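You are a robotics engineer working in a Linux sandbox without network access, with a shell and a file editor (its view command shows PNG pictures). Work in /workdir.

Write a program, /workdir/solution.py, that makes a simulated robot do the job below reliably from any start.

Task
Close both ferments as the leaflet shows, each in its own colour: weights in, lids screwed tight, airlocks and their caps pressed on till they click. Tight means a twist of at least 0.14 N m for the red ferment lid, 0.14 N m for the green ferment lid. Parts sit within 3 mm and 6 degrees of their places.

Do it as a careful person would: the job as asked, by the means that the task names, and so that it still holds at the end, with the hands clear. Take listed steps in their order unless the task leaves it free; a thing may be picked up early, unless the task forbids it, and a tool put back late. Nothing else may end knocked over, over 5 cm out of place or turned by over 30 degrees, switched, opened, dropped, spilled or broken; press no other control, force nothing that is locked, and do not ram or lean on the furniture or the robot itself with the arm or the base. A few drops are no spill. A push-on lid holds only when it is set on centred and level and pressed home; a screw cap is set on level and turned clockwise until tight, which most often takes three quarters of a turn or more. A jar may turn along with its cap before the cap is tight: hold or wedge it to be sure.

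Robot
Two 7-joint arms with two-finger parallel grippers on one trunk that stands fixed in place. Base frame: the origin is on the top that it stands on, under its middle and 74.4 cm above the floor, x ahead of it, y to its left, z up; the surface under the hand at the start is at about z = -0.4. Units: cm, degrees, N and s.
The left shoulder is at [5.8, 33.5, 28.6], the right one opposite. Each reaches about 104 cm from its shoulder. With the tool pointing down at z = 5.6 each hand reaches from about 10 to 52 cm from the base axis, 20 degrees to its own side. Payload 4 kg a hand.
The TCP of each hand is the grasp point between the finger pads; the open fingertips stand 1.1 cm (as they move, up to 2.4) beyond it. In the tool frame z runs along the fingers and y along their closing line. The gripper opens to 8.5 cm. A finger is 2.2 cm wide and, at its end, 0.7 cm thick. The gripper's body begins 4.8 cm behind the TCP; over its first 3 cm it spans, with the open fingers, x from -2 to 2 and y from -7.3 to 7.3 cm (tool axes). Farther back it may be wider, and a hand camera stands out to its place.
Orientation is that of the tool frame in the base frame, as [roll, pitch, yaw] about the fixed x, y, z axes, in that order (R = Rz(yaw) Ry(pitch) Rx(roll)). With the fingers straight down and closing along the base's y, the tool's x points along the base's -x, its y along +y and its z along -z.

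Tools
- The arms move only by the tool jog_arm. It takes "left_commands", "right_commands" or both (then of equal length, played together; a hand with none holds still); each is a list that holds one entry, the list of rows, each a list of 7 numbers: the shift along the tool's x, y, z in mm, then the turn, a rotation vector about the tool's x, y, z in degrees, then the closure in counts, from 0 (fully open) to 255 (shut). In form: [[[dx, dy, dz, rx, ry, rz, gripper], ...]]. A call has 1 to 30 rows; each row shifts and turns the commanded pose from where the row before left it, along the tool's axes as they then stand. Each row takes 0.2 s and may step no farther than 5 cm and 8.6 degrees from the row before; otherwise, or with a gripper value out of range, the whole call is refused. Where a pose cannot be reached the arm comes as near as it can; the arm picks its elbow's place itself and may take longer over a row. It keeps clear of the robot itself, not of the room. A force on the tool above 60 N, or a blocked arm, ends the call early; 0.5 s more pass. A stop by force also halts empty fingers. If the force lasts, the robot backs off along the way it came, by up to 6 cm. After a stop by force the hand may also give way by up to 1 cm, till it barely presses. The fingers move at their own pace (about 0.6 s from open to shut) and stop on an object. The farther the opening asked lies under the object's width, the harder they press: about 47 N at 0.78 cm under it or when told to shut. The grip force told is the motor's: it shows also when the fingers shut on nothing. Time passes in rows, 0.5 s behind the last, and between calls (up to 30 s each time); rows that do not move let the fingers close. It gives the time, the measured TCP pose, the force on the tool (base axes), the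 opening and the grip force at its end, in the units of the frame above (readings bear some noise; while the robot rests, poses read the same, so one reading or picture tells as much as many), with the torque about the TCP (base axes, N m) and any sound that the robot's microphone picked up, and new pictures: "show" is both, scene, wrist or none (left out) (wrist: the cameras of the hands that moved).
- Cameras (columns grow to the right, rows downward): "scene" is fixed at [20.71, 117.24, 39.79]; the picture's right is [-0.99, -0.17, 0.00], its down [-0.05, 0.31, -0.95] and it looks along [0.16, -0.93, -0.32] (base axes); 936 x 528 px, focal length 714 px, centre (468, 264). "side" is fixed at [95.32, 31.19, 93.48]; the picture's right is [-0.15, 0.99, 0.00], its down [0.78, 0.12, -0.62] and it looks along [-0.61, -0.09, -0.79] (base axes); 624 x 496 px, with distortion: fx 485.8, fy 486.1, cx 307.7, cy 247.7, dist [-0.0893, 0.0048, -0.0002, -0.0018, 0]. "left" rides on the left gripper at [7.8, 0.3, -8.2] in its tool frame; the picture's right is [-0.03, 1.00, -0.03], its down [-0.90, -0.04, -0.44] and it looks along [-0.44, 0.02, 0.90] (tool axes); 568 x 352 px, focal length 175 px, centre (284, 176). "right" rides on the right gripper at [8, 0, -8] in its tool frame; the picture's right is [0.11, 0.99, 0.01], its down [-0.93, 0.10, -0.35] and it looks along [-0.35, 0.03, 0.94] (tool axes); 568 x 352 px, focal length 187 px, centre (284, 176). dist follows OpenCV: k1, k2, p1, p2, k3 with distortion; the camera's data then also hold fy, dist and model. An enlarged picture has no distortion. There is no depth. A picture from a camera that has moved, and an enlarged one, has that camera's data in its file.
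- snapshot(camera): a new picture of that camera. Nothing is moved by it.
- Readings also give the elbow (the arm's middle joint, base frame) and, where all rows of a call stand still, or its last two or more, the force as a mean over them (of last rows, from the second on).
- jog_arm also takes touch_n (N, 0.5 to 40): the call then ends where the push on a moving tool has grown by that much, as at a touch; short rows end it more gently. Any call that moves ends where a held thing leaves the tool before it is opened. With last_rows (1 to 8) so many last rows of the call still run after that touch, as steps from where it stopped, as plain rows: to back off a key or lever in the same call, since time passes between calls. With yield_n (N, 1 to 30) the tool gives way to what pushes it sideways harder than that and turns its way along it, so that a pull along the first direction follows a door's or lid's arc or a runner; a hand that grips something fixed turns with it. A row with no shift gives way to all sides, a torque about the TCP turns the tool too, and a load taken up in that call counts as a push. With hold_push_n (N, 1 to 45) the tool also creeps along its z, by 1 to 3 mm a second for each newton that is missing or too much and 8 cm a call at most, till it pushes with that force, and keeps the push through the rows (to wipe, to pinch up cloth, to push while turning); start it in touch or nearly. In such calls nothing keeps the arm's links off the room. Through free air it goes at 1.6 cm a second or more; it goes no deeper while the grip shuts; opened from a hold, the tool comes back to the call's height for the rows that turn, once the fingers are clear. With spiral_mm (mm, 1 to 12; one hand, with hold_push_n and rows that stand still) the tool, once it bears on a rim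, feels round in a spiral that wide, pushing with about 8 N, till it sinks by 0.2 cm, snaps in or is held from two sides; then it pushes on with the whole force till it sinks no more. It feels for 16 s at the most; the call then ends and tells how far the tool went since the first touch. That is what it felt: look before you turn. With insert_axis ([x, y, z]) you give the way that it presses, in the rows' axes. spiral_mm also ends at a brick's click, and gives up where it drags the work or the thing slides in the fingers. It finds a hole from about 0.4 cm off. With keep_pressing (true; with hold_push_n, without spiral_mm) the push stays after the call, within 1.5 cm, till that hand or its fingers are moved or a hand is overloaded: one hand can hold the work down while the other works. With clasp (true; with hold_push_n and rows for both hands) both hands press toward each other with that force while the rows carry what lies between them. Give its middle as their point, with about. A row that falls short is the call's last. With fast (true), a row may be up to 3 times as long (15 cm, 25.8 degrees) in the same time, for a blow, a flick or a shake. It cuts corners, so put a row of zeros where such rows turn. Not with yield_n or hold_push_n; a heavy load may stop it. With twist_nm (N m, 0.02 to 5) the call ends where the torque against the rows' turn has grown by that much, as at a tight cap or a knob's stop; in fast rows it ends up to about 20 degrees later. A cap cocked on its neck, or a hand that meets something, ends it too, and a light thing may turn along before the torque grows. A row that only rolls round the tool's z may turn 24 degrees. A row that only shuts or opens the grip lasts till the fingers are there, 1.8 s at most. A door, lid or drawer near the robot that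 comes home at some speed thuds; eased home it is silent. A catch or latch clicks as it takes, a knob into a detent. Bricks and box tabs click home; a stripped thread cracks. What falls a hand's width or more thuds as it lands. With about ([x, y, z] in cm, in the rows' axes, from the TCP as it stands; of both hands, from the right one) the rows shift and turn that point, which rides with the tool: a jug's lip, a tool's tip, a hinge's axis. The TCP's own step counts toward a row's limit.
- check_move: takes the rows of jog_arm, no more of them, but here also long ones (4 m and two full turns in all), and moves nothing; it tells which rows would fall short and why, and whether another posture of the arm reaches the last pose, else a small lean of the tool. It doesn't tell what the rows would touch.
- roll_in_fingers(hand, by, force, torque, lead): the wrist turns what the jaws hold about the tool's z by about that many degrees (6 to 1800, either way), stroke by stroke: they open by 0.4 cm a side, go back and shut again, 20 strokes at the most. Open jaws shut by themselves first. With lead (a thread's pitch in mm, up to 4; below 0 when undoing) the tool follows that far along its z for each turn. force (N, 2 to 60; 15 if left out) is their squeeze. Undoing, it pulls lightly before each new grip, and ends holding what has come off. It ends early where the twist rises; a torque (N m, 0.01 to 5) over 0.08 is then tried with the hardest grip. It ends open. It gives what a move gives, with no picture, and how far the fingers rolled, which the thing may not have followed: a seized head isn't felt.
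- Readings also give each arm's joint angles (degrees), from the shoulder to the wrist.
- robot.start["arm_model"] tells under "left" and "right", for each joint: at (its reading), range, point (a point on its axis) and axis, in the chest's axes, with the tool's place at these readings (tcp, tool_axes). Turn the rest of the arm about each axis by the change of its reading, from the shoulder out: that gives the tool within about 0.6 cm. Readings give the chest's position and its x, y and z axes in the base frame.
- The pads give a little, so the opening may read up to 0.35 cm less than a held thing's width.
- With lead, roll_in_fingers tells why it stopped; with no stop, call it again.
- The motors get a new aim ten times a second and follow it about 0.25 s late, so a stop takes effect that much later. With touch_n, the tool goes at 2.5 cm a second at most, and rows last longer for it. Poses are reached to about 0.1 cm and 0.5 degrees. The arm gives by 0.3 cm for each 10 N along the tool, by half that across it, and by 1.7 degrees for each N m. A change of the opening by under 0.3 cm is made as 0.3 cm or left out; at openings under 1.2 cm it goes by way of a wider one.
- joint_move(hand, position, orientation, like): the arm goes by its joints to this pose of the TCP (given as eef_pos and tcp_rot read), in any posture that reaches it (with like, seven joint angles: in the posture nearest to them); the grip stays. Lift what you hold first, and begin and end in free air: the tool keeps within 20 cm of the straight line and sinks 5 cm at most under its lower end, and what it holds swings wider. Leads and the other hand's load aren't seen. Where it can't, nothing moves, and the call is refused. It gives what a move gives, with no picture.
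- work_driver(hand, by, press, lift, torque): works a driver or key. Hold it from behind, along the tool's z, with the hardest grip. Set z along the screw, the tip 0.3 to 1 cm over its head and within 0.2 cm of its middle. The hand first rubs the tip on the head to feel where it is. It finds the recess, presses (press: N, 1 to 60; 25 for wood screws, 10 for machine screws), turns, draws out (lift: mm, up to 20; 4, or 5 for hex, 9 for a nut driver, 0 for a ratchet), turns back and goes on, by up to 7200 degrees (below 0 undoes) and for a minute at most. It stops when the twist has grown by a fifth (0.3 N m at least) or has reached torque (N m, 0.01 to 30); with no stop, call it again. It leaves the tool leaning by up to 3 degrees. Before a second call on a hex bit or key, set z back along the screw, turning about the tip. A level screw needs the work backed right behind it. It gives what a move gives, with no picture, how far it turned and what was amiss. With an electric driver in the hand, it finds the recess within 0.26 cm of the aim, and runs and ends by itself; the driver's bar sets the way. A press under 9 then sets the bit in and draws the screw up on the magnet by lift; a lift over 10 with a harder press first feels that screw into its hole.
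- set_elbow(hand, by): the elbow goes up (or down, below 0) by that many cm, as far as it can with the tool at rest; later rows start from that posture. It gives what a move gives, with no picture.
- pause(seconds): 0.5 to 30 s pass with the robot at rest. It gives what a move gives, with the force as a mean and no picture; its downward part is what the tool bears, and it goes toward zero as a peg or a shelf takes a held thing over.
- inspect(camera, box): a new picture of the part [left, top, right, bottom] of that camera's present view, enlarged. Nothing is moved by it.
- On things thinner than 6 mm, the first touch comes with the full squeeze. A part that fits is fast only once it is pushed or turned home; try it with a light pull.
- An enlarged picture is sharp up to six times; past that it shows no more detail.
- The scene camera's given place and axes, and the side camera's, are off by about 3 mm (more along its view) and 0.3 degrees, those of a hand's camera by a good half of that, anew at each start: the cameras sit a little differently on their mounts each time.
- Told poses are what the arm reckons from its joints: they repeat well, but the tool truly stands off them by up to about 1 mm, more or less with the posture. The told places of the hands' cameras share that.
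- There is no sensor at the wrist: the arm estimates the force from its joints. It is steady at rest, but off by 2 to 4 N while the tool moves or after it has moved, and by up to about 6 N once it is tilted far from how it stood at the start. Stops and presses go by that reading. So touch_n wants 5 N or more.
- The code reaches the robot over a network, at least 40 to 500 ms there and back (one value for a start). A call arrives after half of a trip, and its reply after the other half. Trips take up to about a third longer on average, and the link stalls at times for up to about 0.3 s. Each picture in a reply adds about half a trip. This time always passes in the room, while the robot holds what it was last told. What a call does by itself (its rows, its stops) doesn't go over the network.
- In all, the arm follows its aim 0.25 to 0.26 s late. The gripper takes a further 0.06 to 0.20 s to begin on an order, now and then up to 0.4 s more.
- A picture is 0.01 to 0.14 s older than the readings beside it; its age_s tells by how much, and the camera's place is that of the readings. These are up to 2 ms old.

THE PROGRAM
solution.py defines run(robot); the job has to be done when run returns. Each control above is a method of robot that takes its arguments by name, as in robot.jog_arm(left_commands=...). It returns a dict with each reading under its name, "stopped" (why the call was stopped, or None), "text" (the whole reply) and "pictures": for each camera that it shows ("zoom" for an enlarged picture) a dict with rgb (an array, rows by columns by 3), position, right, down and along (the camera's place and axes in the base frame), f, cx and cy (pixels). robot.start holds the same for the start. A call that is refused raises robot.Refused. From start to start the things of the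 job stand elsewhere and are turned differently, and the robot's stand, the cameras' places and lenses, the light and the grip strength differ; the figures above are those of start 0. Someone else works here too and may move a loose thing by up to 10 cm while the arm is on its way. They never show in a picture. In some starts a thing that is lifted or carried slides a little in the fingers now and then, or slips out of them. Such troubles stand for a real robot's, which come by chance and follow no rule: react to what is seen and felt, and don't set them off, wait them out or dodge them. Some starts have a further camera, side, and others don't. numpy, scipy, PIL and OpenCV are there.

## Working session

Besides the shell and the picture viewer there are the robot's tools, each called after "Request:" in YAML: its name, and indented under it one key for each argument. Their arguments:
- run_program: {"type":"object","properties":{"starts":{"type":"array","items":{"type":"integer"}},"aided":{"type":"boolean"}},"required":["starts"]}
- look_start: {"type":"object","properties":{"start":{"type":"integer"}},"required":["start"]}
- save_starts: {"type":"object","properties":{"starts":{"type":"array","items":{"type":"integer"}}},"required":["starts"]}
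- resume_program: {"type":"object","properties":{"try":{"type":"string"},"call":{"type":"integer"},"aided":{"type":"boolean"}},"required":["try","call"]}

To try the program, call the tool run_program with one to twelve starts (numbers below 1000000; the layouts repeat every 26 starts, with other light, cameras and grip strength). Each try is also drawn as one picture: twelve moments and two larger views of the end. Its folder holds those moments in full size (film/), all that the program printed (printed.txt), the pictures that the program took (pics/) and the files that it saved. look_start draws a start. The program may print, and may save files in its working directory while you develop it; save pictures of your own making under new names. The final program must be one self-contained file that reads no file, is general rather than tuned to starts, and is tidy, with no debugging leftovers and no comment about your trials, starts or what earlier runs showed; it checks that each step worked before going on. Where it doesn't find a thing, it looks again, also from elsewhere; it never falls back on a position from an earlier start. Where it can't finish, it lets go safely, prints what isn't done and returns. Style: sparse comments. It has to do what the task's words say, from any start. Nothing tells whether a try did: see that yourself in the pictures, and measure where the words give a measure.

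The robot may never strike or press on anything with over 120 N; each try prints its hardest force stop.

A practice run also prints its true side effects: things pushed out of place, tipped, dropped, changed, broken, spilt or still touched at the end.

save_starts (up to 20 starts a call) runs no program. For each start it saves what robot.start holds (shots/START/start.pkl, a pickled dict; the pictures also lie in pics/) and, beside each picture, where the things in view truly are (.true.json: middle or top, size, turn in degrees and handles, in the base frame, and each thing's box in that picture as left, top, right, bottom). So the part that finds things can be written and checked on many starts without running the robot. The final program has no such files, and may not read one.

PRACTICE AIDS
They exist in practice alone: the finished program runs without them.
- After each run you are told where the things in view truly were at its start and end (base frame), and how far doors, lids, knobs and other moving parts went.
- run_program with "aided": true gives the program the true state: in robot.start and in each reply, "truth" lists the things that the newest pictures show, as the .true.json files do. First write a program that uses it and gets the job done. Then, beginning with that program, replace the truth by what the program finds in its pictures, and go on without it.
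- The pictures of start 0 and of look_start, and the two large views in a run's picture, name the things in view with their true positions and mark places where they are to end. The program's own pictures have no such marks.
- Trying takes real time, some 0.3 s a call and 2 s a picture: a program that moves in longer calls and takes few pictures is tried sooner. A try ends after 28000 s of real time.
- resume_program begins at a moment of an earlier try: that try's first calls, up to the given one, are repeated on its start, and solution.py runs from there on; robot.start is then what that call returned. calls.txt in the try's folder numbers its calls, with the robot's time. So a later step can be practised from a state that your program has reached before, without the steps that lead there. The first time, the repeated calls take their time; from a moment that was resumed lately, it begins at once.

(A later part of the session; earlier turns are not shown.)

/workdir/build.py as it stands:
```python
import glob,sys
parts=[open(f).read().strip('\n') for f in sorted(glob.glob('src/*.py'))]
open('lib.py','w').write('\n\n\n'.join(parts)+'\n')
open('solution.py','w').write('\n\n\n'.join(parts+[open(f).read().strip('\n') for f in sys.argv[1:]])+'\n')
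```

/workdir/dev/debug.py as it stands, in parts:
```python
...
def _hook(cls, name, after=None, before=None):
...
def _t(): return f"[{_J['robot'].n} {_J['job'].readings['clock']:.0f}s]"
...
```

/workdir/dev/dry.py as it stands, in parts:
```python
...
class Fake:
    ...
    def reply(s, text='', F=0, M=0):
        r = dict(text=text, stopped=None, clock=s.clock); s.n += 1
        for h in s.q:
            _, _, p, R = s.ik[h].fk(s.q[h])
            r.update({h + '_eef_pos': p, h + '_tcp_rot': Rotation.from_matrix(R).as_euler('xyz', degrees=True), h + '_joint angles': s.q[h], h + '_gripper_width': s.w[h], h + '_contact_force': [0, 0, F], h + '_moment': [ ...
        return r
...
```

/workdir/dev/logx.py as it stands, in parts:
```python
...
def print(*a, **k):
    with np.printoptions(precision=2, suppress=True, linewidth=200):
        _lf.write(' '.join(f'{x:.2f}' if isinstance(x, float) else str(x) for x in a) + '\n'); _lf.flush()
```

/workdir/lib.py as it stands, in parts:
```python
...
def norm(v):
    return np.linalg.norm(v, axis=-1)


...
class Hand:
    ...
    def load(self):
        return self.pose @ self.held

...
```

```bash
cd /workdir && cat src/00_head.py src/15_shapes.py src/40_hand.py
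```

```text
"""Close two small ferments: jars into the stand, then weights, lids, airlocks, bells and caps.

Every part is a body of revolution, found by fitting its outline in the hand cameras.
Lengths are in cm and angles in degrees. A part's pose is its foot (the middle of its
underside) and its axis (which points up once it is fitted).
"""
import contextlib
import functools
import itertools
import re
from dataclasses import dataclass, field

import cv2
import numpy as np
from scipy import ndimage
from scipy.spatial.transform import Rotation

X, Y, UP = np.eye(3)


class Setback(Exception):
    """A step did not work; it may be tried again after a new look."""


class Dropped(Setback):
    """The held part has left the fingers."""


class Lost(Setback):
    """The stand, or what is on it, is not where it was."""


def norm(v):
    return np.linalg.norm(v, axis=-1)


def unit(v):
    v = np.asarray(v, float)
    return v / np.maximum(norm(v), 1e-9)[..., None]


def dot(a, b):
    return np.einsum('...i,...i->...', a, b)


def angle(a, b):
    return np.degrees(np.arccos(np.clip(dot(unit(a), unit(b)), -1, 1)))


def turn(axis, degrees):
    return Rotation.from_rotvec(unit(axis) * np.radians(degrees)[..., None]).as_matrix()


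def direction(tilt, azimuth):
    """Unit vectors that lean by tilt from the vertical toward azimuth."""
    t, a = np.broadcast_arrays(np.radians(tilt), np.radians(azimuth))
    return np.stack([np.sin(t) * np.cos(a), np.sin(t) * np.sin(a), np.cos(t)], -1)


def bearing(v):
    return np.degrees(np.arctan2(v[..., 1], v[..., 0]))


def wrap(degrees):
    return (degrees + 180) % 360 - 180


def ramp(value, low, high):
    return np.clip((value - low) / (high - low), 0, 1)


def frame(z, x):
    """Axes (as columns) with this z, and with x as near to the given one as can be."""
    z = unit(z)
    y = unit(np.cross(z, x))
    return np.stack(np.broadcast_arrays(np.cross(y, z), y, z), -1)


def any_frame(z):
    return frame(z, X if abs(z[2]) > 0.7 else UP)


def swing(a, b):
    """The least rotation that takes direction a to b."""
    return turn(np.cross(a, b), angle(a, b))


def at_height(point, z):
    return np.array([point[0], point[1], z])


def grid(*axes):
    return np.stack(np.meshgrid(*axes, indexing='ij'), -1).reshape(-1, len(axes)).astype(float)


def circle(radius, height=0.0, count=16):
    return radius * direction(90, np.arange(count) * 360 / count) + height * UP


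@dataclass
class Pose:
    """A place and axes (as columns); both may carry leading batch dimensions."""
    p: np.ndarray
    rot: np.ndarray = field(default_factory=lambda: np.eye(3))

    def __post_init__(self):
        batch = np.broadcast_shapes(self.p.shape[:-1], self.rot.shape[:-2])
        self.p, self.rot = np.broadcast_to(self.p, batch + (3,)), np.broadcast_to(self.rot, batch + (3, 3))

    @property
    def axis(self):
        return self.rot[..., 2]

    @property
    def flat(self):
        return Pose(self.p.reshape(-1, 3), self.rot.reshape(-1, 3, 3))

    def at(self, height):
        return self.p + height * self.axis

    def shifted(self, by):
        return Pose(self.p + by, self.rot)

    def advanced(self, by):
        return Pose(self.at(by), self.rot)

    def spun(self, degrees):
        return Pose(self.p, self.rot @ turn(UP, degrees))

    def place(self, points):
        return self.p[..., None, :] + points @ self.rot.swapaxes(-1, -2)

    def inverse(self):
        rot = self.rot.swapaxes(-1, -2)
        return Pose(-dot(rot, self.p[..., None, :]), rot)

    def near(self, other, distance, degrees):
        spin = Rotation.from_matrix(self.rot.T @ other.rot).magnitude()
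        return norm(self.p - other.p) < distance and np.degrees(spin) < degrees

    def __matmul__(self, other):
        return Pose(self.p + dot(self.rot, other.p[..., None, :]), self.rot @ other.rot)

    def __getitem__(self, index):
        return Pose(self.p[index], self.rot[index])


ORIGIN = Pose(np.zeros(3))
DOWN = frame(-UP, X)
# ---------------------------------------------------------------- the parts' shapes

class Round:
    """A body of revolution.

    body, core (which shows the colour) and opaque are cylinders (radius, low, high);
    rings (radius, height) are the circles that show as edges, inner ones only through the bore in its foot;
    sure is the share of its outline that has to be found for it to count as seen.
    """

    def __init__(self, body, rings=((1, 0),), core=None, opaque=None, sure=0.55, bore=0, inner=()):
        self.body, self.core, self.sure, self.bore = np.array(body), core or body[0], sure, bore
        self.ends_alike = len(body) == 1
        self.flip = self.core[1] + self.core[2]
        self.opaque = np.array(opaque or body) + [-0.1, 0.1, -0.15]
        self.radius, self.height = self.body[:, 0].max(), self.body[:, 2].max()
        circles = [circle(r, h, int(12 + 8 * r)) for r, h in (*inner, *rings)]
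        self.inner_count = sum(map(len, circles[:len(inner)]))
        self.ring_points = np.vstack(circles)
        self.ring_steps = np.vstack([np.cross(UP, c) * 2 * np.pi / len(c) for c in circles])
        walls = []
        for r, low, high in body:
            heights, step = np.linspace(low, high, int(2 + 1.3 * (high - low)), endpoint=False, retstep=True)
            walls += [(r, side, h + step / 2, step) for h in heights for side in (1, -1)]
        self.walls = np.array(walls)
        self.cloud = np.vstack([circle(r, h, 12) for r, low, high in body
                                for h in np.linspace(low, high, int(2 + (high - low) / 2))])
        r, low, high = self.core
        self.inside = np.vstack([circle(0.7 * r, low + share * (high - low), 5) for share in (0.1, 0.5, 0.9)])

    def hides(self, points, eye, cylinders=None):
        """Whether the body lies between these points and the eye, all in its own frame."""
        ray = eye - points + 1e-6
        hidden = False
        for r, low, high in self.opaque if cylinders is None else cylinders:
            a, b = (low - points[..., 2]) / ray[..., 2], (high - points[..., 2]) / ray[..., 2]
            first, last = np.maximum(np.minimum(a, b), 0), np.minimum(np.maximum(a, b), 1)
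            t = np.clip(-dot(points[..., :2], ray[..., :2]) / dot(ray[..., :2], ray[..., :2]), first, last)
            hidden = hidden | (last > first) & (norm(points[..., :2] + t[..., None] * ray[..., :2]) < r)
        return hidden

    def outline(self, pose, eye):
        """Points on the edges, the step along the edge at each, and which of them face the eye."""
        facing = Pose(pose.p, frame(pose.axis, eye - pose.p))
        eye = facing.inverse().place(eye[None])
        r, side, h, step = self.walls.T
        cos = np.minimum(r / eye[..., 0], 1)
        wall = np.stack(np.broadcast_arrays(r * cos, side * r * np.sqrt(1 - cos ** 2), h), -1)
        rings = np.broadcast_to(self.ring_points, wall.shape[:-2] + self.ring_points.shape)
        points = np.concatenate([rings, wall], -2)
        steps = np.vstack([self.ring_steps, np.outer(step, UP)])
        shown, inner = ~self.hides(points, eye), points[..., :self.inner_count, :]
        crossing = inner + (eye - inner) * inner[..., 2:] / (inner[..., 2:] - np.minimum(eye[..., 2:], 0))
        shown[..., :self.inner_count] = norm(crossing) < self.bore
        return facing.place(points), steps @ facing.rot.swapaxes(-1, -2), shown

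    def distance(self, points):
        """Signed distance of points in the body's frame."""
        radial, nearest = norm(points[..., :2]), np.inf
        for r, low, high in self.body:
            out, over = radial - r, np.abs(points[..., 2] - (low + high) / 2) - (high - low) / 2
            gap = np.hypot(np.maximum(out, 0), np.maximum(over, 0)) + np.minimum(np.maximum(out, over), 0)
            nearest = np.minimum(nearest, gap)
        return nearest

    def underside(self, axis):
        """How far the lowest point lies below the foot."""
        rise = axis[..., 2, None]
        r, low, high = self.body.T
        return (r * np.sqrt(np.maximum(1 - rise ** 2, 0)) - np.minimum(low * rise, high * rise)).max(-1)


class Wire:
    """Straight edges, each given by its two ends."""

    def __init__(self, lines, spacing=1.0):
        lines = [np.linspace(a, b, 2 + int(norm(np.subtract(b, a)) / spacing)) for a, b in lines]
        self.steps = np.vstack([np.diff(line, axis=0) for line in lines])
        self.points = np.vstack([line[1:] for line in lines]) - self.steps / 2

    def outline(self, pose, eye):
        return pose.place(self.points), self.steps @ pose.rot.swapaxes(-1, -2), np.ones(len(self.points), bool)


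class Slab(Wire):
    """A flat block with sockets (x, y, shape) standing on it."""

    def __init__(self, length, width, sockets):
        self.half = np.array([length, width, THICK]) / 2
        self.sockets = [(Pose(np.array([x, y, THICK])), shape) for x, y, shape in sockets]
        corners = np.array([[1, 1, 2], [-1, 1, 2], [-1, -1, 2], [1, -1, 2], [1, 1, 2]])
        self.cloud = corners * self.half
        self.inside = grid([-0.8, -0.3, 0.3, 0.8], [-0.8, 0, 0.8], [2]) * self.half
        super().__init__(itertools.pairwise(corners * (self.half - 0.04)))

    def outline(self, pose, eye):
        pieces = [super().outline(pose, eye)] + [shape.outline(pose @ place, eye) for place, shape in self.sockets]
        return tuple(np.concatenate(column) for column in zip(*pieces))

    def distance(self, points):
        out = np.abs(points - self.half * UP) - self.half
        nearest = norm(np.maximum(out, 0)) + np.minimum(out.max(-1), 0)
        for place, shape in self.sockets:
            nearest = np.minimum(nearest, shape.distance(points - place.p))
        return nearest


PADS = Wire([np.multiply(line, [1, side, 1]) for side in (1, -1) for line in (
    [(-1.108, 4.307, -2.0), (-1.108, 4.307, 0.3)], [(-0.5, 4.307, 1.224), (0.5, 4.307, 1.224)],
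    [(0.97, 4.45, 1.075), (0.97, 4.85, 1.075)], [(1.1, 4.979, -0.2), (1.1, 4.979, 0.5)])], 0.1)
THICK = 1.2
RING = Round([(4.1, 0, 2.1)], [(4.08, 2.1), (3.3, 2.1), (4.1, 0)])
HOLDER = Round([(1.1, 0, 1.2)], [(1.1, 1.2), (0.55, 1.2), (1.1, 0)])
STAND = Slab(22.4, 11, [(-5.6, 0.4, RING), (5.6, 0.4, RING)])
RING_MIDDLE = np.array([[0, 0.4, 0]])
LABEL = grid(np.linspace(-2.9, 2.9, 20), [-5.6, -5.2, -4.8], [0])
BOARD = Slab(25, 18, [(-0.54, 4.7, HOLDER)])
JAR_IN_RING = Round([(4.1, 0, 2.1), (3.0, 2.1, 9.5), (2.64, 10.0, 11.5)],
                    [(4.08, 2.1), (4.1, 0), (2.64, 11.5), (2.38, 11.5), (2.7, 7.84)],
                    opaque=[(4.1, 0, 2.1), (3.0, 0, 7.8)], sure=0.35)
PATCH = Round([(12, 0, 3)], [(3, 0), (9, 0)])
SHAPES = {
    'jar': Round([(3.0, 0.5, 9.5), (2.64, 10.0, 11.5), (2.7, 0, 7.8)],
                 [(2.64, 11.5), (2.38, 11.5), (2.7, 7.84), (1.67, 7.58), (1.67, 0.35), (2.33, 0.35)],
                 core=(2.2, 1, 7.2), opaque=[(2.6, 1, 6.7), (1.67, 0.35, 7.6)], sure=0.35),
    'weight': Round([(2.15, 0, 1.2), (0.69, 1.2, 2.8)],
                    [(2.12, 1.07), (2.09, 0.13), (0.68, 2.69), (0.69, 1.28)],
                    opaque=[(2.15, 0.1, 1.2), (0.69, 1.2, 2.8)]),
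    'lid': Round([(3.05, 0, 1.6), (0.9, 1.6, 2.0)],
                 [(3.03, 1.58), (3.05, 0), (2.75, 0), (0.9, 1.97), (0.9, 1.6)],
                 bore=2.72, inner=[(2.75, 1.4), (0.92, 1.2)]),
    'airlock': Round([(0.45, 0, 2.9), (1.6, 2.9, 8.5)],
                     [(1.6, 8.5), (1.43, 8.5), (1.6, 2.9), (1.62, 5.0), (1.62, 5.6), (0.73, 1.3), (0.3, 0)],
                     core=(1.6, 2.9, 8.5), sure=0.45),
    'bell': Round([(1.05, 0, 3.8)], [(1.04, 3.76), (1.05, 0.01), (0.88, 0)], bore=0.9),
    'cap': Round([(1.91, 0, 1.3)], [(1.85, 1.27), (1.92, 0.97), (1.92, 0), (1.66, 0)], bore=1.65,
                 inner=[(1.66, 1.1)]),
}
# ---------------------------------------------------------------- one arm

class Hand:
    """One arm with its gripper and camera. `held` is the pose of its `part` in the tool frame."""

    def __init__(self, robot, readings, side):
        self.robot, self.readings, self.side = robot, readings, side
        self.chain = Chain(readings['arm_model'][side], readings['chest position'], readings['chest axes'])
        self.mirror = np.array([1, np.sign(self.chain.shoulder[1]), 1])
        picture = readings['pictures'][side]
        self.mount = self.pose.inverse() @ camera_of(picture)
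        self.f, self.centre = picture['f'], np.array([picture['cx'], picture['cy']])
        self.correction, self.opening = ORIGIN, OPEN
        self.other = self.part = self.held = self.taken_at = None
        self.clicked = False

    def read(self, name):
        return np.array(self.readings[f'{self.side}_{name}'])

    @property
    def pose(self):
        return Pose(self.read('eef_pos'), Rotation.from_euler('xyz', self.read('tcp_rot'), degrees=True).as_matrix())

    @property
    def load(self):
        return self.pose @ self.held

    @property
    def width(self):
        return float(self.read('gripper_width'))

    @property
    def posture(self):
        return self.chain.nearest(self.pose, self.read('joint angles'))[0]

    @property
    def roll(self):
        """How far the wrist is turned clockwise."""
        return self.read('joint angles')[6] * np.sign(self.chain.axes[6] @ self.chain.rot[:, 2])

    @property
    def cloud(self):
        """Points on the gripper and its load, in the tool frame."""
        load = [self.held.place(self.part.shape.cloud)] if self.part else []
        return np.vstack(tool_blocks(max(self.width, self.opening)) + load)

    def note(self, reply):
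        self.readings.update(reply)
        self.clicked |= bool(re.search('heard:.*(snap|click)', reply['text']))
        if self.part and ('left the tool' in reply['text'] or self.width < self.opening + 0.12):
            part = self.part
            part.pose, self.part, self.held = self.load, None, None
            raise Dropped(f'the {part} slipped out')
        return reply['stopped']

    def commands(self, steps):
        closure = round(255 * (1 - np.clip(self.opening / OPEN, 0, 1)))
        return {f'{self.side}_commands': [[[*map(float, step), closure] for step in steps]]}

    def playable(self, steps):
        """How many of these rows the arm can play before its joints or the robot itself are in the way."""
        short = re.search(r'fall short: rows? (\d+)', self.robot.check_move(**self.commands(steps))['text'])
        return int(short[1]) - 1 if short else len(steps)

    def jog(self, steps, **options):
        """Play rows of shifts and turns; return why they stopped early, if they did."""
        for first in range(0, len(steps), 30):
            if stop := self.note(self.robot.jog_arm(**self.commands(steps[first:first + 30]), **options)):
                return stop
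        return None

    def follow(self, path, **options):
        """Play a path whose first pose stands for the present one."""
        starts = Pose(np.vstack([self.pose.p, path.p[1:-1]]), np.concatenate([[self.pose.rot], path.rot[1:-1]]))
        steps = starts.inverse() @ path[1:]
        return self.jog(np.c_[10 * steps.p, Rotation.from_matrix(steps.rot).as_rotvec(degrees=True)], **options)

    def line(self, goal, speed=15.0, **options):
        start = self.pose
        spin = Rotation.from_matrix(start.rot.T @ goal.rot).as_rotvec(degrees=True)
        shares = np.linspace(0, 1, 2 + int(max(norm(goal.p - start.p) / speed / 0.2, norm(spin) / 8)))[:, None]
        turns = Rotation.from_rotvec(shares * spin, degrees=True).as_matrix()
        return self.follow(Pose(start.p + shares * (goal.p - start.p), start.rot @ turns), **options)

    def swing_to(self, goal, posture):
        """Go by the joints; return why that stopped early, if it did. The arm stays put if it finds no way."""
        angles = Rotation.from_matrix(goal.rot @ turn(Y, 0.01)).as_euler('xyz', degrees=True)
        try:
            return self.note(self.robot.joint_move(hand=self.side, position=goal.p.tolist(),
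                                                   orientation=angles.tolist(), like=posture.tolist()))
        except self.robot.Refused:
            return None

    def raise_elbow(self):
        with contextlib.suppress(self.robot.Refused):
            self.note(self.robot.set_elbow(hand=self.side, by=30))

    def trim(self, goal):
        """Go straight to the goal, and take up what is left of the move."""
        for _ in range(3):
            if not self.pose.near(goal, 0.04, 0.3):
                self.line(goal, 6)
        if not self.pose.near(goal, 0.3, 2):
            raise Setback(f'the {self.side} hand is kept from its place')

    def grip(self, opening):
        self.opening = min(opening, OPEN)
        self.jog(np.zeros((1, 6)))

    def release(self, opening):
        if self.part:
            self.part.pose = self.load
        self.part = self.held = None
        self.grip(opening)

    def enlarge(self, middle, zoom):
        size = np.rint(2 * self.centre / zoom)
        corner = np.clip(np.rint(middle - size / 2), 0, 2 * self.centre - size)
        box = [int(value) for value in (*corner, *(corner + size))]
        return self.robot.inspect(camera=self.side, box=box)['pictures']['zoom']

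    def picture_of(self, cloud):
        local = (self.pose @ self.mount).inverse().place(cloud)
        pixels = self.f * local[:, :2] / np.maximum(local[:, 2:], 1) + self.centre
        low, high = pixels.min(0), pixels.max(0)
        return self.enlarge((low + high) / 2, np.clip((2 * self.centre / (high - low)).min(), 1.2, 5.5))

    def view(self, picture, with_load=False):
        """The picture with the gripper masked out, and with_load its part too."""
        view = View(picture, self.correction)
        for block in tool_blocks(self.width)[:9]:
            view.hide(self.pose.place(block))
        if self.part and with_load:
            for r, low, high in self.part.shape.body:
                view.hide(self.load.place(np.vstack([circle(r + 0.1, low - 0.1), circle(r + 0.1, high)])))
        return view

    def look(self, shape, pose, margin=1.2, with_load=True):
        cloud = (pose.place(shape.cloud)[:, None] + circle(margin, 0, 6)).reshape(-1, 3)
        return self.view(self.picture_of(cloud), with_load)

    def would_see(self, tools, points):
        """Which points would be in the picture with the tool at each of these poses."""
        camera, (columns, rows) = self.pose @ self.mount, 2 * self.centre.astype(int)
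        blank = dict(zip(('right', 'down', 'along'), camera.rot.T), position=camera.p, f=self.f,
                     cx=self.centre[0], cy=self.centre[1], rgb=np.zeros((rows, columns, 3)))
        return self.view(blank, True).shows((self.pose @ tools.inverse()).place(points))

    def snapshot(self):
        return self.view(self.robot.snapshot(camera=self.side)['pictures'][self.side])

    def panorama(self):
        middles = self.centre * grid([0.685, 1.315], [0.333, 0.953])
        return self.view(stitch([self.enlarge(middle, 3) for middle in middles]))

    def calibrate(self):
        self.grip(OPEN)
        pads = [self.pose.place(grid([-2, 2], side * np.array([3.5, 5.8]), [-2, 2])) for side in (1, -1)]
        correction, match = camera_correction(self.pose, [View(self.picture_of(pad)) for pad in pads])
        if match > 0.7:
            self.correction = correction
```

```bash
cd /workdir; cat dev/logx.py dev/rec.py dev/debug.py; cat sm.sh lg.sh
```

```text
import pickle, time, sys
_lf = open('log.txt', 'a')
def print(*a, **k):
    with np.printoptions(precision=2, suppress=True, linewidth=200):
        _lf.write(' '.join(f'{x:.2f}' if isinstance(x, float) else str(x) for x in a) + '\n'); _lf.flush()
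class Rec:
    def __init__(s, robot):
        s._r = robot; s.start = robot.start; s.Refused = robot.Refused; s._f = open('rec.pkl', 'wb'); s.n = 0; s.truth = {}; s._put('start', {}, robot.start)
    def _put(s, name, kw, r):
        for t in r.get('truth', []): s.truth[t['name']] = [u for u in r['truth'] if u['name'] == t['name']]
        r = dict(r); r['pictures'] = {k: dict(c, rgb=cv2.imencode('.png', c['rgb'])[1]) for k, c in r.get('pictures', {}).items()}
        pickle.dump((name, kw, r), s._f); s._f.flush()
    def __getattr__(s, name):
        def call(**kw):
            s.n += 1
            try: r = getattr(s._r, name)(**kw)
            except s.Refused as e:
                s._put(name, kw, {'refused': str(e)}); print('REFUSED', name, e); raise
            s._put(name, kw, r); return r
        return call
import os, traceback
cv2.setNumThreads(1)
_J = {'fits': []}
def _name(p): return {'jar': {'red': 'chilli jar', 'green': 'gherkin jar'}[p.ferment], 'weight': 'pickle weight', 'bell': 'airlock bell', 'lid': p.ferment + ' ferment lid', 'airlock': p.ferment + ' airlock', 'cap': p.ferment + ' airlock cap'}[p.kind]
def _true(p, pose=None):
    pose = pose or p.pose; ts = _J['robot'].truth.get(_name(p))
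    return min(ts, key=lambda t: norm(pose.at(p.shape.height / 2) - t['centre'])) if ts and pose else None
def _err(p, pose=None):
    pose = pose or p.pose; t = _true(p, pose)
    if pose is None: return 'NONE'
    m = pose.at(p.shape.height / 2)
    with np.printoptions(precision=2, suppress=True):
        return f'at {m} tilt {angle(pose.axis, UP):.1f}' + (f" err {m - t['centre']} true tilt {t['tilt']}" if t else '')
_refine = refine
def refine(shape, pose, views, *a, **k):
    f = _refine(shape, pose, views, *a, **k); _J.setdefault('fits', []).append((shape, f, views)); del _J['fits'][:-6]; return f
def _crop(v, shape, pose, size=300):
    P, px, n, l = v.trace(shape, pose); lo, hi = px.min(0), px.max(0); c = (lo + hi) / 2; h = (hi - lo).max() * .62; k = size / 2 / h
    im = cv2.warpAffine(np.clip(v.rgb, 0, 255).astype(np.uint8)[..., ::-1].copy(), np.c_[np.eye(2) * k, size / 2 - k * c], (size, size), flags=cv2.INTER_CUBIC)
    for q in px[(l > 0) & v.shows(P)]: cv2.circle(im, tuple(int(round(x * 16)) for x in (q - c) * k + size / 2), 16, (255, 0, 0), -1, cv2.LINE_AA, 4)
    return im
def _draw(tag, pose=None):
    shape, f, views = _J['fits'][-1]; views = _J.pop('views', views); os.makedirs('dbg', exist_ok=True); n = _J['robot'].n
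    h = _J.get('hand'); name = [k for k, s in SHAPES.items() if s is shape]
    with open('fits.pkl', 'ab') as o: pickle.dump(dict(tag=tag, n=n, shape=name and name[0], pose=_plain(pose or f.pose), prior=_plain(_J.pop('prior', None)), tool=h and _plain(h.pose), match=f.match, part=str(_J.get('part')), truth=dict(_J['robot'].truth),
        views=[dict(rgb=cv2.imencode('.png', np.uint8(np.clip(v.rgb, 0, 255)))[1], clear=cv2.imencode('.png', v.clear)[1], position=v.eye, right=v.axes[0], down=v.axes[1], along=v.axes[2], f=v.f, cx=v.centre[0] + .5, cy=v.centre[1] + .5) for v in views]), o)
    for i, v in enumerate(views):
        im = _crop(v, shape, pose or f.pose)
        for c, w in (((0, 0, 0), 3), ((255, 255, 255), 1)): cv2.putText(im, f'{n} {tag}', (2, 14), 0, .5, c, w)
        cv2.imwrite(f'dbg/{n:04d}_{tag}_{i}.png', im)
def _ms(n): return 'm ' + ' '.join(f'{f.match:.2f}' for _, f, _ in _J['fits'][-n:])
def _hook(cls, name, after=None, before=None):
    f = getattr(cls, name)
    def g(self, *a, **k):
        if before: before(self, *a, **k)
        try: r = f(self, *a, **k)
        except Setback as e:
            if after and name in ('jog', 'check_carrier', 'check_load'): after(self, 'EXC', *a, **k)
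            raise
        if after: after(self, r, *a, **k)
        return r
    setattr(cls, name, g)
def _t(): return f"[{_J['robot'].n} {_J['job'].readings['clock']:.0f}s]"
def _jog(h, r, steps, **k):
    ex = [x for x in h.readings['text'].split('\n') if not x.startswith(('left_', 'right_', 'chest', 'clock')) and 'joints allow' not in x and 'head pan' not in x and x.strip()]
    if k or r or ex or not np.any(steps): print('      ', _t(), h.side[0], len(steps), {a: b for a, b in k.items() if a != 'insert_axis'} or '', h.pose.p, 'F', h.read('contact_force'), 'Mz', float(h.read('moment')[2]), 'w', h.width, float(h.read('gripper_force')), 'j7', int(h.read('joint angles')[6]), ex or '', *(['short', float(_J['job'].shortfall(h))] if h.part and k else []))
_hook(Hand, 'jog', _jog)
_hook(Hand, 'swing_to', before=lambda h, g, q: h.pose.near(g, .1, 1) or print('   SWING', _t(), h.pose.p, g.p, q, h.read('joint angles')))
_hook(Hand, 'calibrate', lambda h, r: print('calib', h.side, h.correction.p, _ms(1)))
def _sv(j, r):
    print(_t(), 'survey table', j.world.table, 'stand', j.world.stand.p, len(j.world.boards))
    for p in j.world.parts.values():
        t = _true(p)
        if not t or norm(p.middle - t['centre']) > .5 or abs(angle(p.pose.axis, UP) - t['tilt']) > 6: print('  ', p, _err(p))
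_hook(Job, 'survey', _sv)
def _cf(j, r, p, views): print('   confirm', _t(), r, _J.pop('tr', ''), _ms(3), _err(p), _J.pop('open', '')); _J['views'] = views; _draw('loc-' + p.kind, p.pose if r else None)
_hook(Job, 'confirm', _cf, lambda *a: _J.update(fits=[], tr=[]))
_hook(Job, 'tell_ends', lambda j, r, p: print('   ends', _t(), _err(p), _J.pop('tr', '')), lambda *a: _J.update(tr=[]))
_track = track
def track(*a, **k):
    f = _track(*a, **k); _J['tr'] = (_J.get('tr', []) + [round(float(f.match), 2)])[-2:]; return f
_hook(Job, 'hunt', lambda j, r, p: print('   HUNT', _t(), p, _err(p)))
def _sk(w, f, p, views, area=None):
    if len(views) > 4: return
    f = f.pose and f
    print('   seek', f and (_err(p, f.pose), round(float(f.match), 2)), [(t['centre'], t['tilt']) for t in _J['robot'].truth.get(_name(p), [])])
    _J['fits'].append((p.shape, f or Fit(p.pose, 0), views)); _J.update(part=p, prior=p.pose); _draw('seek-' + p.kind)
_hook(World, 'seek', _sk)
def _cl(j, r, h): d = _J['held'].inverse() @ h.held; print('   load', _t(), r or '', _ms(3), 'moved', h.held.p - _J['held'].p, angle(d.axis, UP), _err(h.part, h.load)); _draw('held-' + h.part.kind, h.load)
_hook(Job, 'check_load', _cl, lambda j, h: _J.update(held=h.held, hand=h, prior=h.load))
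_realign = realign
def realign(shape, pose, views, loose):
    f = _realign(shape, pose, views, loose); _J['fits'].append((shape, f, views)); return f
def _cc(j, r, h, p, hover): c = j.world.carrier(p); print('   carrier', _t(), r or '', _ms(2), 'moved', j.world.seat(p).p - _J['seat'].p, _err(c) if c else ''); _draw('for-' + p.kind)
_hook(Job, 'check_carrier', _cc, lambda j, h, p, hv: _J.update(seat=j.world.seat(p)))
def _ap(j, k, p): print('   pick', _t(), k.hand.side, 'cost', k.cost, 'lean', angle(k.grasp.held.axis, -UP), 'tooltilt', angle(k.tool.axis, -UP), 'open', k.opening, 'STAGE' if k.rest else '', k.hand.read('joint angles').round())
_hook(Job, 'approach', _ap)
_hook(Job, 'take', lambda j, k, p: print('   taken', _ms(1)))
def _ft(j, r, p):
    c = j.world.carrier(p); t = _true(p); u = _true(c) if c else None
    if t and (u or not c):
        base = np.array(u['centre']) - c.shape.height / 2 * UP if c else j.world.ring(p.ferment).p
        print('   DONE', _t(), 'true foot on carrier', np.array(t['centre']) - p.shape.height / 2 * UP - base, 'tilt', t['tilt'], 'yaw', t['yaw'], u and u['yaw'])
_hook(Job, 'fit', _ft, lambda j, p: (print(_t(), f'{time.time() - _J["t0"]:.0f}r', '==', p), _save(j), _J.update(part=p)))
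def _save(j):
    import gzip
    with gzip.open(f"state_{_J['robot'].n}.pkl", 'wb', 1) as f: pickle.dump(_plain({'world': j.world, 'hands': j.hands, 'readings': {k: v for k, v in j.readings.items() if k != 'pictures'}}), f)
def _plain(o):
    if isinstance(o, (list, tuple)): return type(o)(map(_plain, o))
    if isinstance(o, dict): return {k: _plain(v) for k, v in o.items()}
    if isinstance(o, np.ndarray) and o.size > 1e6: return np.float16(np.minimum(o, 7))
    if type(o).__name__ in globals() and hasattr(o, '__dict__'): return {'__cls': type(o).__name__, **{k: _plain(v) for k, v in vars(o).items() if k not in ('robot', 'readings', 'other')}}
    return o
def _rich(o):
    if isinstance(o, (list, tuple)): return type(o)(map(_rich, o))
    if isinstance(o, np.ndarray) and o.dtype == np.float16: return np.float32(o)
    if isinstance(o, dict):
        d = {k: _rich(v) for k, v in o.items()}
        if '__cls' not in d: return d
        r = object.__new__(globals()[d.pop('__cls')]); vars(r).update({'bumps': [], **d} if 'false_places' in d else d); return r
    return o
def _restore(robot, fn):
    import gzip
    d = _rich(pickle.load(gzip.open(fn))); first = pickle.load(open(os.path.dirname(fn) + '/first.pkl', 'rb'))
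    now, robot.start = robot.start, first; j = Job(robot); j.readings.update(d['readings']); j.readings.update(now); j.world = d['world']
    for h, g in zip(j.hands, d['hands']): vars(h).update(vars(g))
    j.lost = False; j.surveys = 1; robot.n = int(fn.split('_')[-1][:-4]); return j
_open = openness
def openness(s, p, vs):
    r = _open(s, p, vs); _J['open'] = f'open {r:.2f} ' + _ms(2)
    if abs(p.axis[2]) < .5: print('   end', _J.pop('open')); _draw('end', p)
    return r
def _cs(j, r, h, p): print('   seated', _t(), r, _ms(1), p.pose.p - j.world.seat(p).p); _draw('in-' + p.kind)
_hook(Job, 'is_seated', _cs)
def _tg(j, r, h, p): print('   tight', _t(), np.array(r), 'turned', (_J['rel'] - _rel(j, p) - 200) % 360 + 200 if _true(p) else '')
def _rel(j, p): return _true(p) and _true(p)['yaw'] - _true(j.world.carrier(p))['yaw']
_hook(Job, 'tighten', _tg, lambda j, h, p: _true(p) and print('   wound', (_J['rel'] - _rel(j, p) - 200) % 360 + 200))
_hook(Job, 'screw_on', None, lambda j, h, t: _J.update(rel=_rel(j, h.part)))
def run(robot):
    _J['t0'] = time.time(); _J['robot'] = robot if hasattr(type(robot), 'replay') else Rec(robot); _J['job'] = _restore(_J['robot'], RESUME) if 'RESUME' in globals() else Job(_J['robot']); pickle.dump(_J['robot'].start, open('first.pkl', 'wb'))
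    try: _J['job'].run()
    except (Exception, SystemExit): print('CRASH', traceback.format_exc().replace('\n', '\n>'))
    print(_t(), 'END', time.time() - _J['t0'])
_hook(Hand, 'raise_elbow', lambda h, r: print('   ELBOW', _t(), _J['j3'], '->', h.read('joint angles')[2], 'moved', float(norm(h.pose.p - _J['p3'])), h.readings['stopped'] or ''), lambda h: _J.update(j3=h.read('joint angles')[2], p3=h.pose.p))
#!/bin/bash
# short view of runs
for d in runs/$1; do echo "#### $d"; ./lg.sh ${d#runs/} ${2:-190} | grep -v '^calib\|^ taken\|^ confirm.*True\|^ load \[[0-9 s]*\] m\|^ carrier \[[0-9 s]*\] m\|^ seated.*True\|^ DONE\|^ pick\|r ==\|^ wound\|^ end open'; grep -h 'out of reach\|heard: [^s]\|blocked\|above 60' $d/log.txt | cut -c8-300 | head -5; done
#!/bin/bash
# lg.sh rundir [width] [v]  (v: with jog lines)
cat runs/$1/log.txt | grep -v '^  File\|^    [a-z~^]\|^ *[~^]*$' | { [ -n "$3" ] && cat || grep -v '^       \[' ; } | sed "s/; the commanded pose.*got//; s/ ([a-z]* hand): the force on the tool changed by as much as was asked/ TOUCH/; s/ferment's //; s/{'touch_n': \([0-9]*\)}/t\1/; s/  */ /g" | cut -c1-${2:-220}
```

```bash
cd /workdir && cat > dev/wtrack.py <<'EOF'
_W = {}
def _wtrack(h, r, reply):
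    T = reply.get('truth', [])
    for jar in [t for t in T if t['name'].endswith(' jar')]:
        for w in [t for t in T if t['name'] == 'pickle weight']:
            d = np.subtract(w['centre'], jar['centre'])
            if norm(d[:2]) < 1.5 and d[2] < 9:
                old = _W.get(jar['name'])
                if old is None or norm(old - d) > 0.025:
                    _W[jar['name']] = d
                    names = [f.name for f in traceback.extract_stack() if f.name not in ('g', 'note', 'run', 'attempt', 'fit', '_wtrack')][-5:]
                    print('     W', _t(), jar['name'], d, 'r %.2f' % norm(d[:2]), 'tilt', w['tilt'], 'jar', np.array(jar['centre']), jar['tilt'], '/'.join(names))
_hook(Hand, 'note', _wtrack)
EOF
python3 build.py dev/logx.py dev/rec.py dev/debug.py dev/wtrack.py; df -h . | tail -1; du -sh runs; python3 - <<'EOF'
import json,glob
f=sorted(glob.glob('/workdir/shots/0/*true.json')+glob.glob('/workdir/shots/0/pics/*true.json'))
print(f[:3])
d=json.load(open(f[0]))
print(json.dumps(d)[:1800])
EOF
```

```text
/dev/vda        252G   15G   67G  18% /
12G	runs
['/workdir/shots/0/pics/000_left.true.json', '/workdir/shots/0/pics/000_right.true.json', '/workdir/shots/0/pics/000_scene.true.json']
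{"time_s": 0.0, "things": [{"name": "ferment stand", "centre": [23.6, 6.3, 1.3], "size": [22.4, 11.0, 3.3], "yaw": -124.0, "tilt": 0, "foot_top_z": [-0.4, 2.9]}, {"name": "chilli jar", "centre": [38.1, 38.5, 6.6], "size": [6.0, 6.0, 11.5], "yaw": -90.0, "tilt": 0, "foot_top_z": [0.8, 12.3], "box": [63, 92, 167, 142]}, {"name": "pickle weight", "centre": [24.2, 36.6, 2.2], "size": [4.3, 4.3, 2.8], "yaw": 21.0, "tilt": 0, "foot_top_z": [0.8, 3.6], "box": [78, 0, 118, 26]}, {"name": "airlock bell", "centre": [38.5, 56.6, 2.7], "size": [2.1, 2.1, 3.8], "yaw": 11.0, "tilt": 0, "foot_top_z": [0.8, 4.6], "box": [244, 103, 259, 119]}, {"name": "gherkin jar", "centre": [27.5, -31.2, 6.6], "size": [6.0, 6.0, 11.5], "yaw": -105.0, "tilt": 0, "foot_top_z": [0.8, 12.3]}, {"name": "pickle weight", "centre": [18.3, -30.1, 2.2], "size": [4.3, 4.3, 2.8], "yaw": -99.0, "tilt": 0, "foot_top_z": [0.8, 3.6]}, {"name": "airlock bell", "centre": [31.2, -11.5, 2.7], "size": [2.1, 2.1, 3.8], "yaw": 69.0, "tilt": 0, "foot_top_z": [0.8, 4.6]}, {"name": "red ferment lid", "centre": [24.5, 46.0, 1.6], "size": [6.1, 6.1, 2.0], "yaw": -45.0, "tilt": 19, "foot_top_z": [-0.8, 3.9], "box": [141, 0, 192, 35]}, {"name": "red airlock", "centre": [39.4, 47.1, 5.1], "size": [3.2, 3.2, 8.5], "yaw": -99.0, "tilt": 0, "foot_top_z": [0.8, 9.3], "box": [165, 109, 205, 136]}, {"name": "red airlock cap", "centre": [30.6, 61.4, 1.1], "size": [3.8, 3.8, 1.3], "yaw": 35.0, "tilt": 29, "foot_top_z": [-0.8, 3.0], "box": [265, 40, 290, 70]}, {"name": "green ferment lid", "centre": [19.7, -21.2, 1.8], "size": [6.1, 6.1, 2.0], "yaw": -99.0, "tilt": 0, "foot_top_z": [0.8, 2.8]}, {"name": "green airlock", "centre": [44.6, -19.3, 1.2], "size": [3.2, 3.2, 8.5], "yaw": -6.0, "tilt": 90, "foot_top_z": [-0.5, 3.0]}, {"name": "gre
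```

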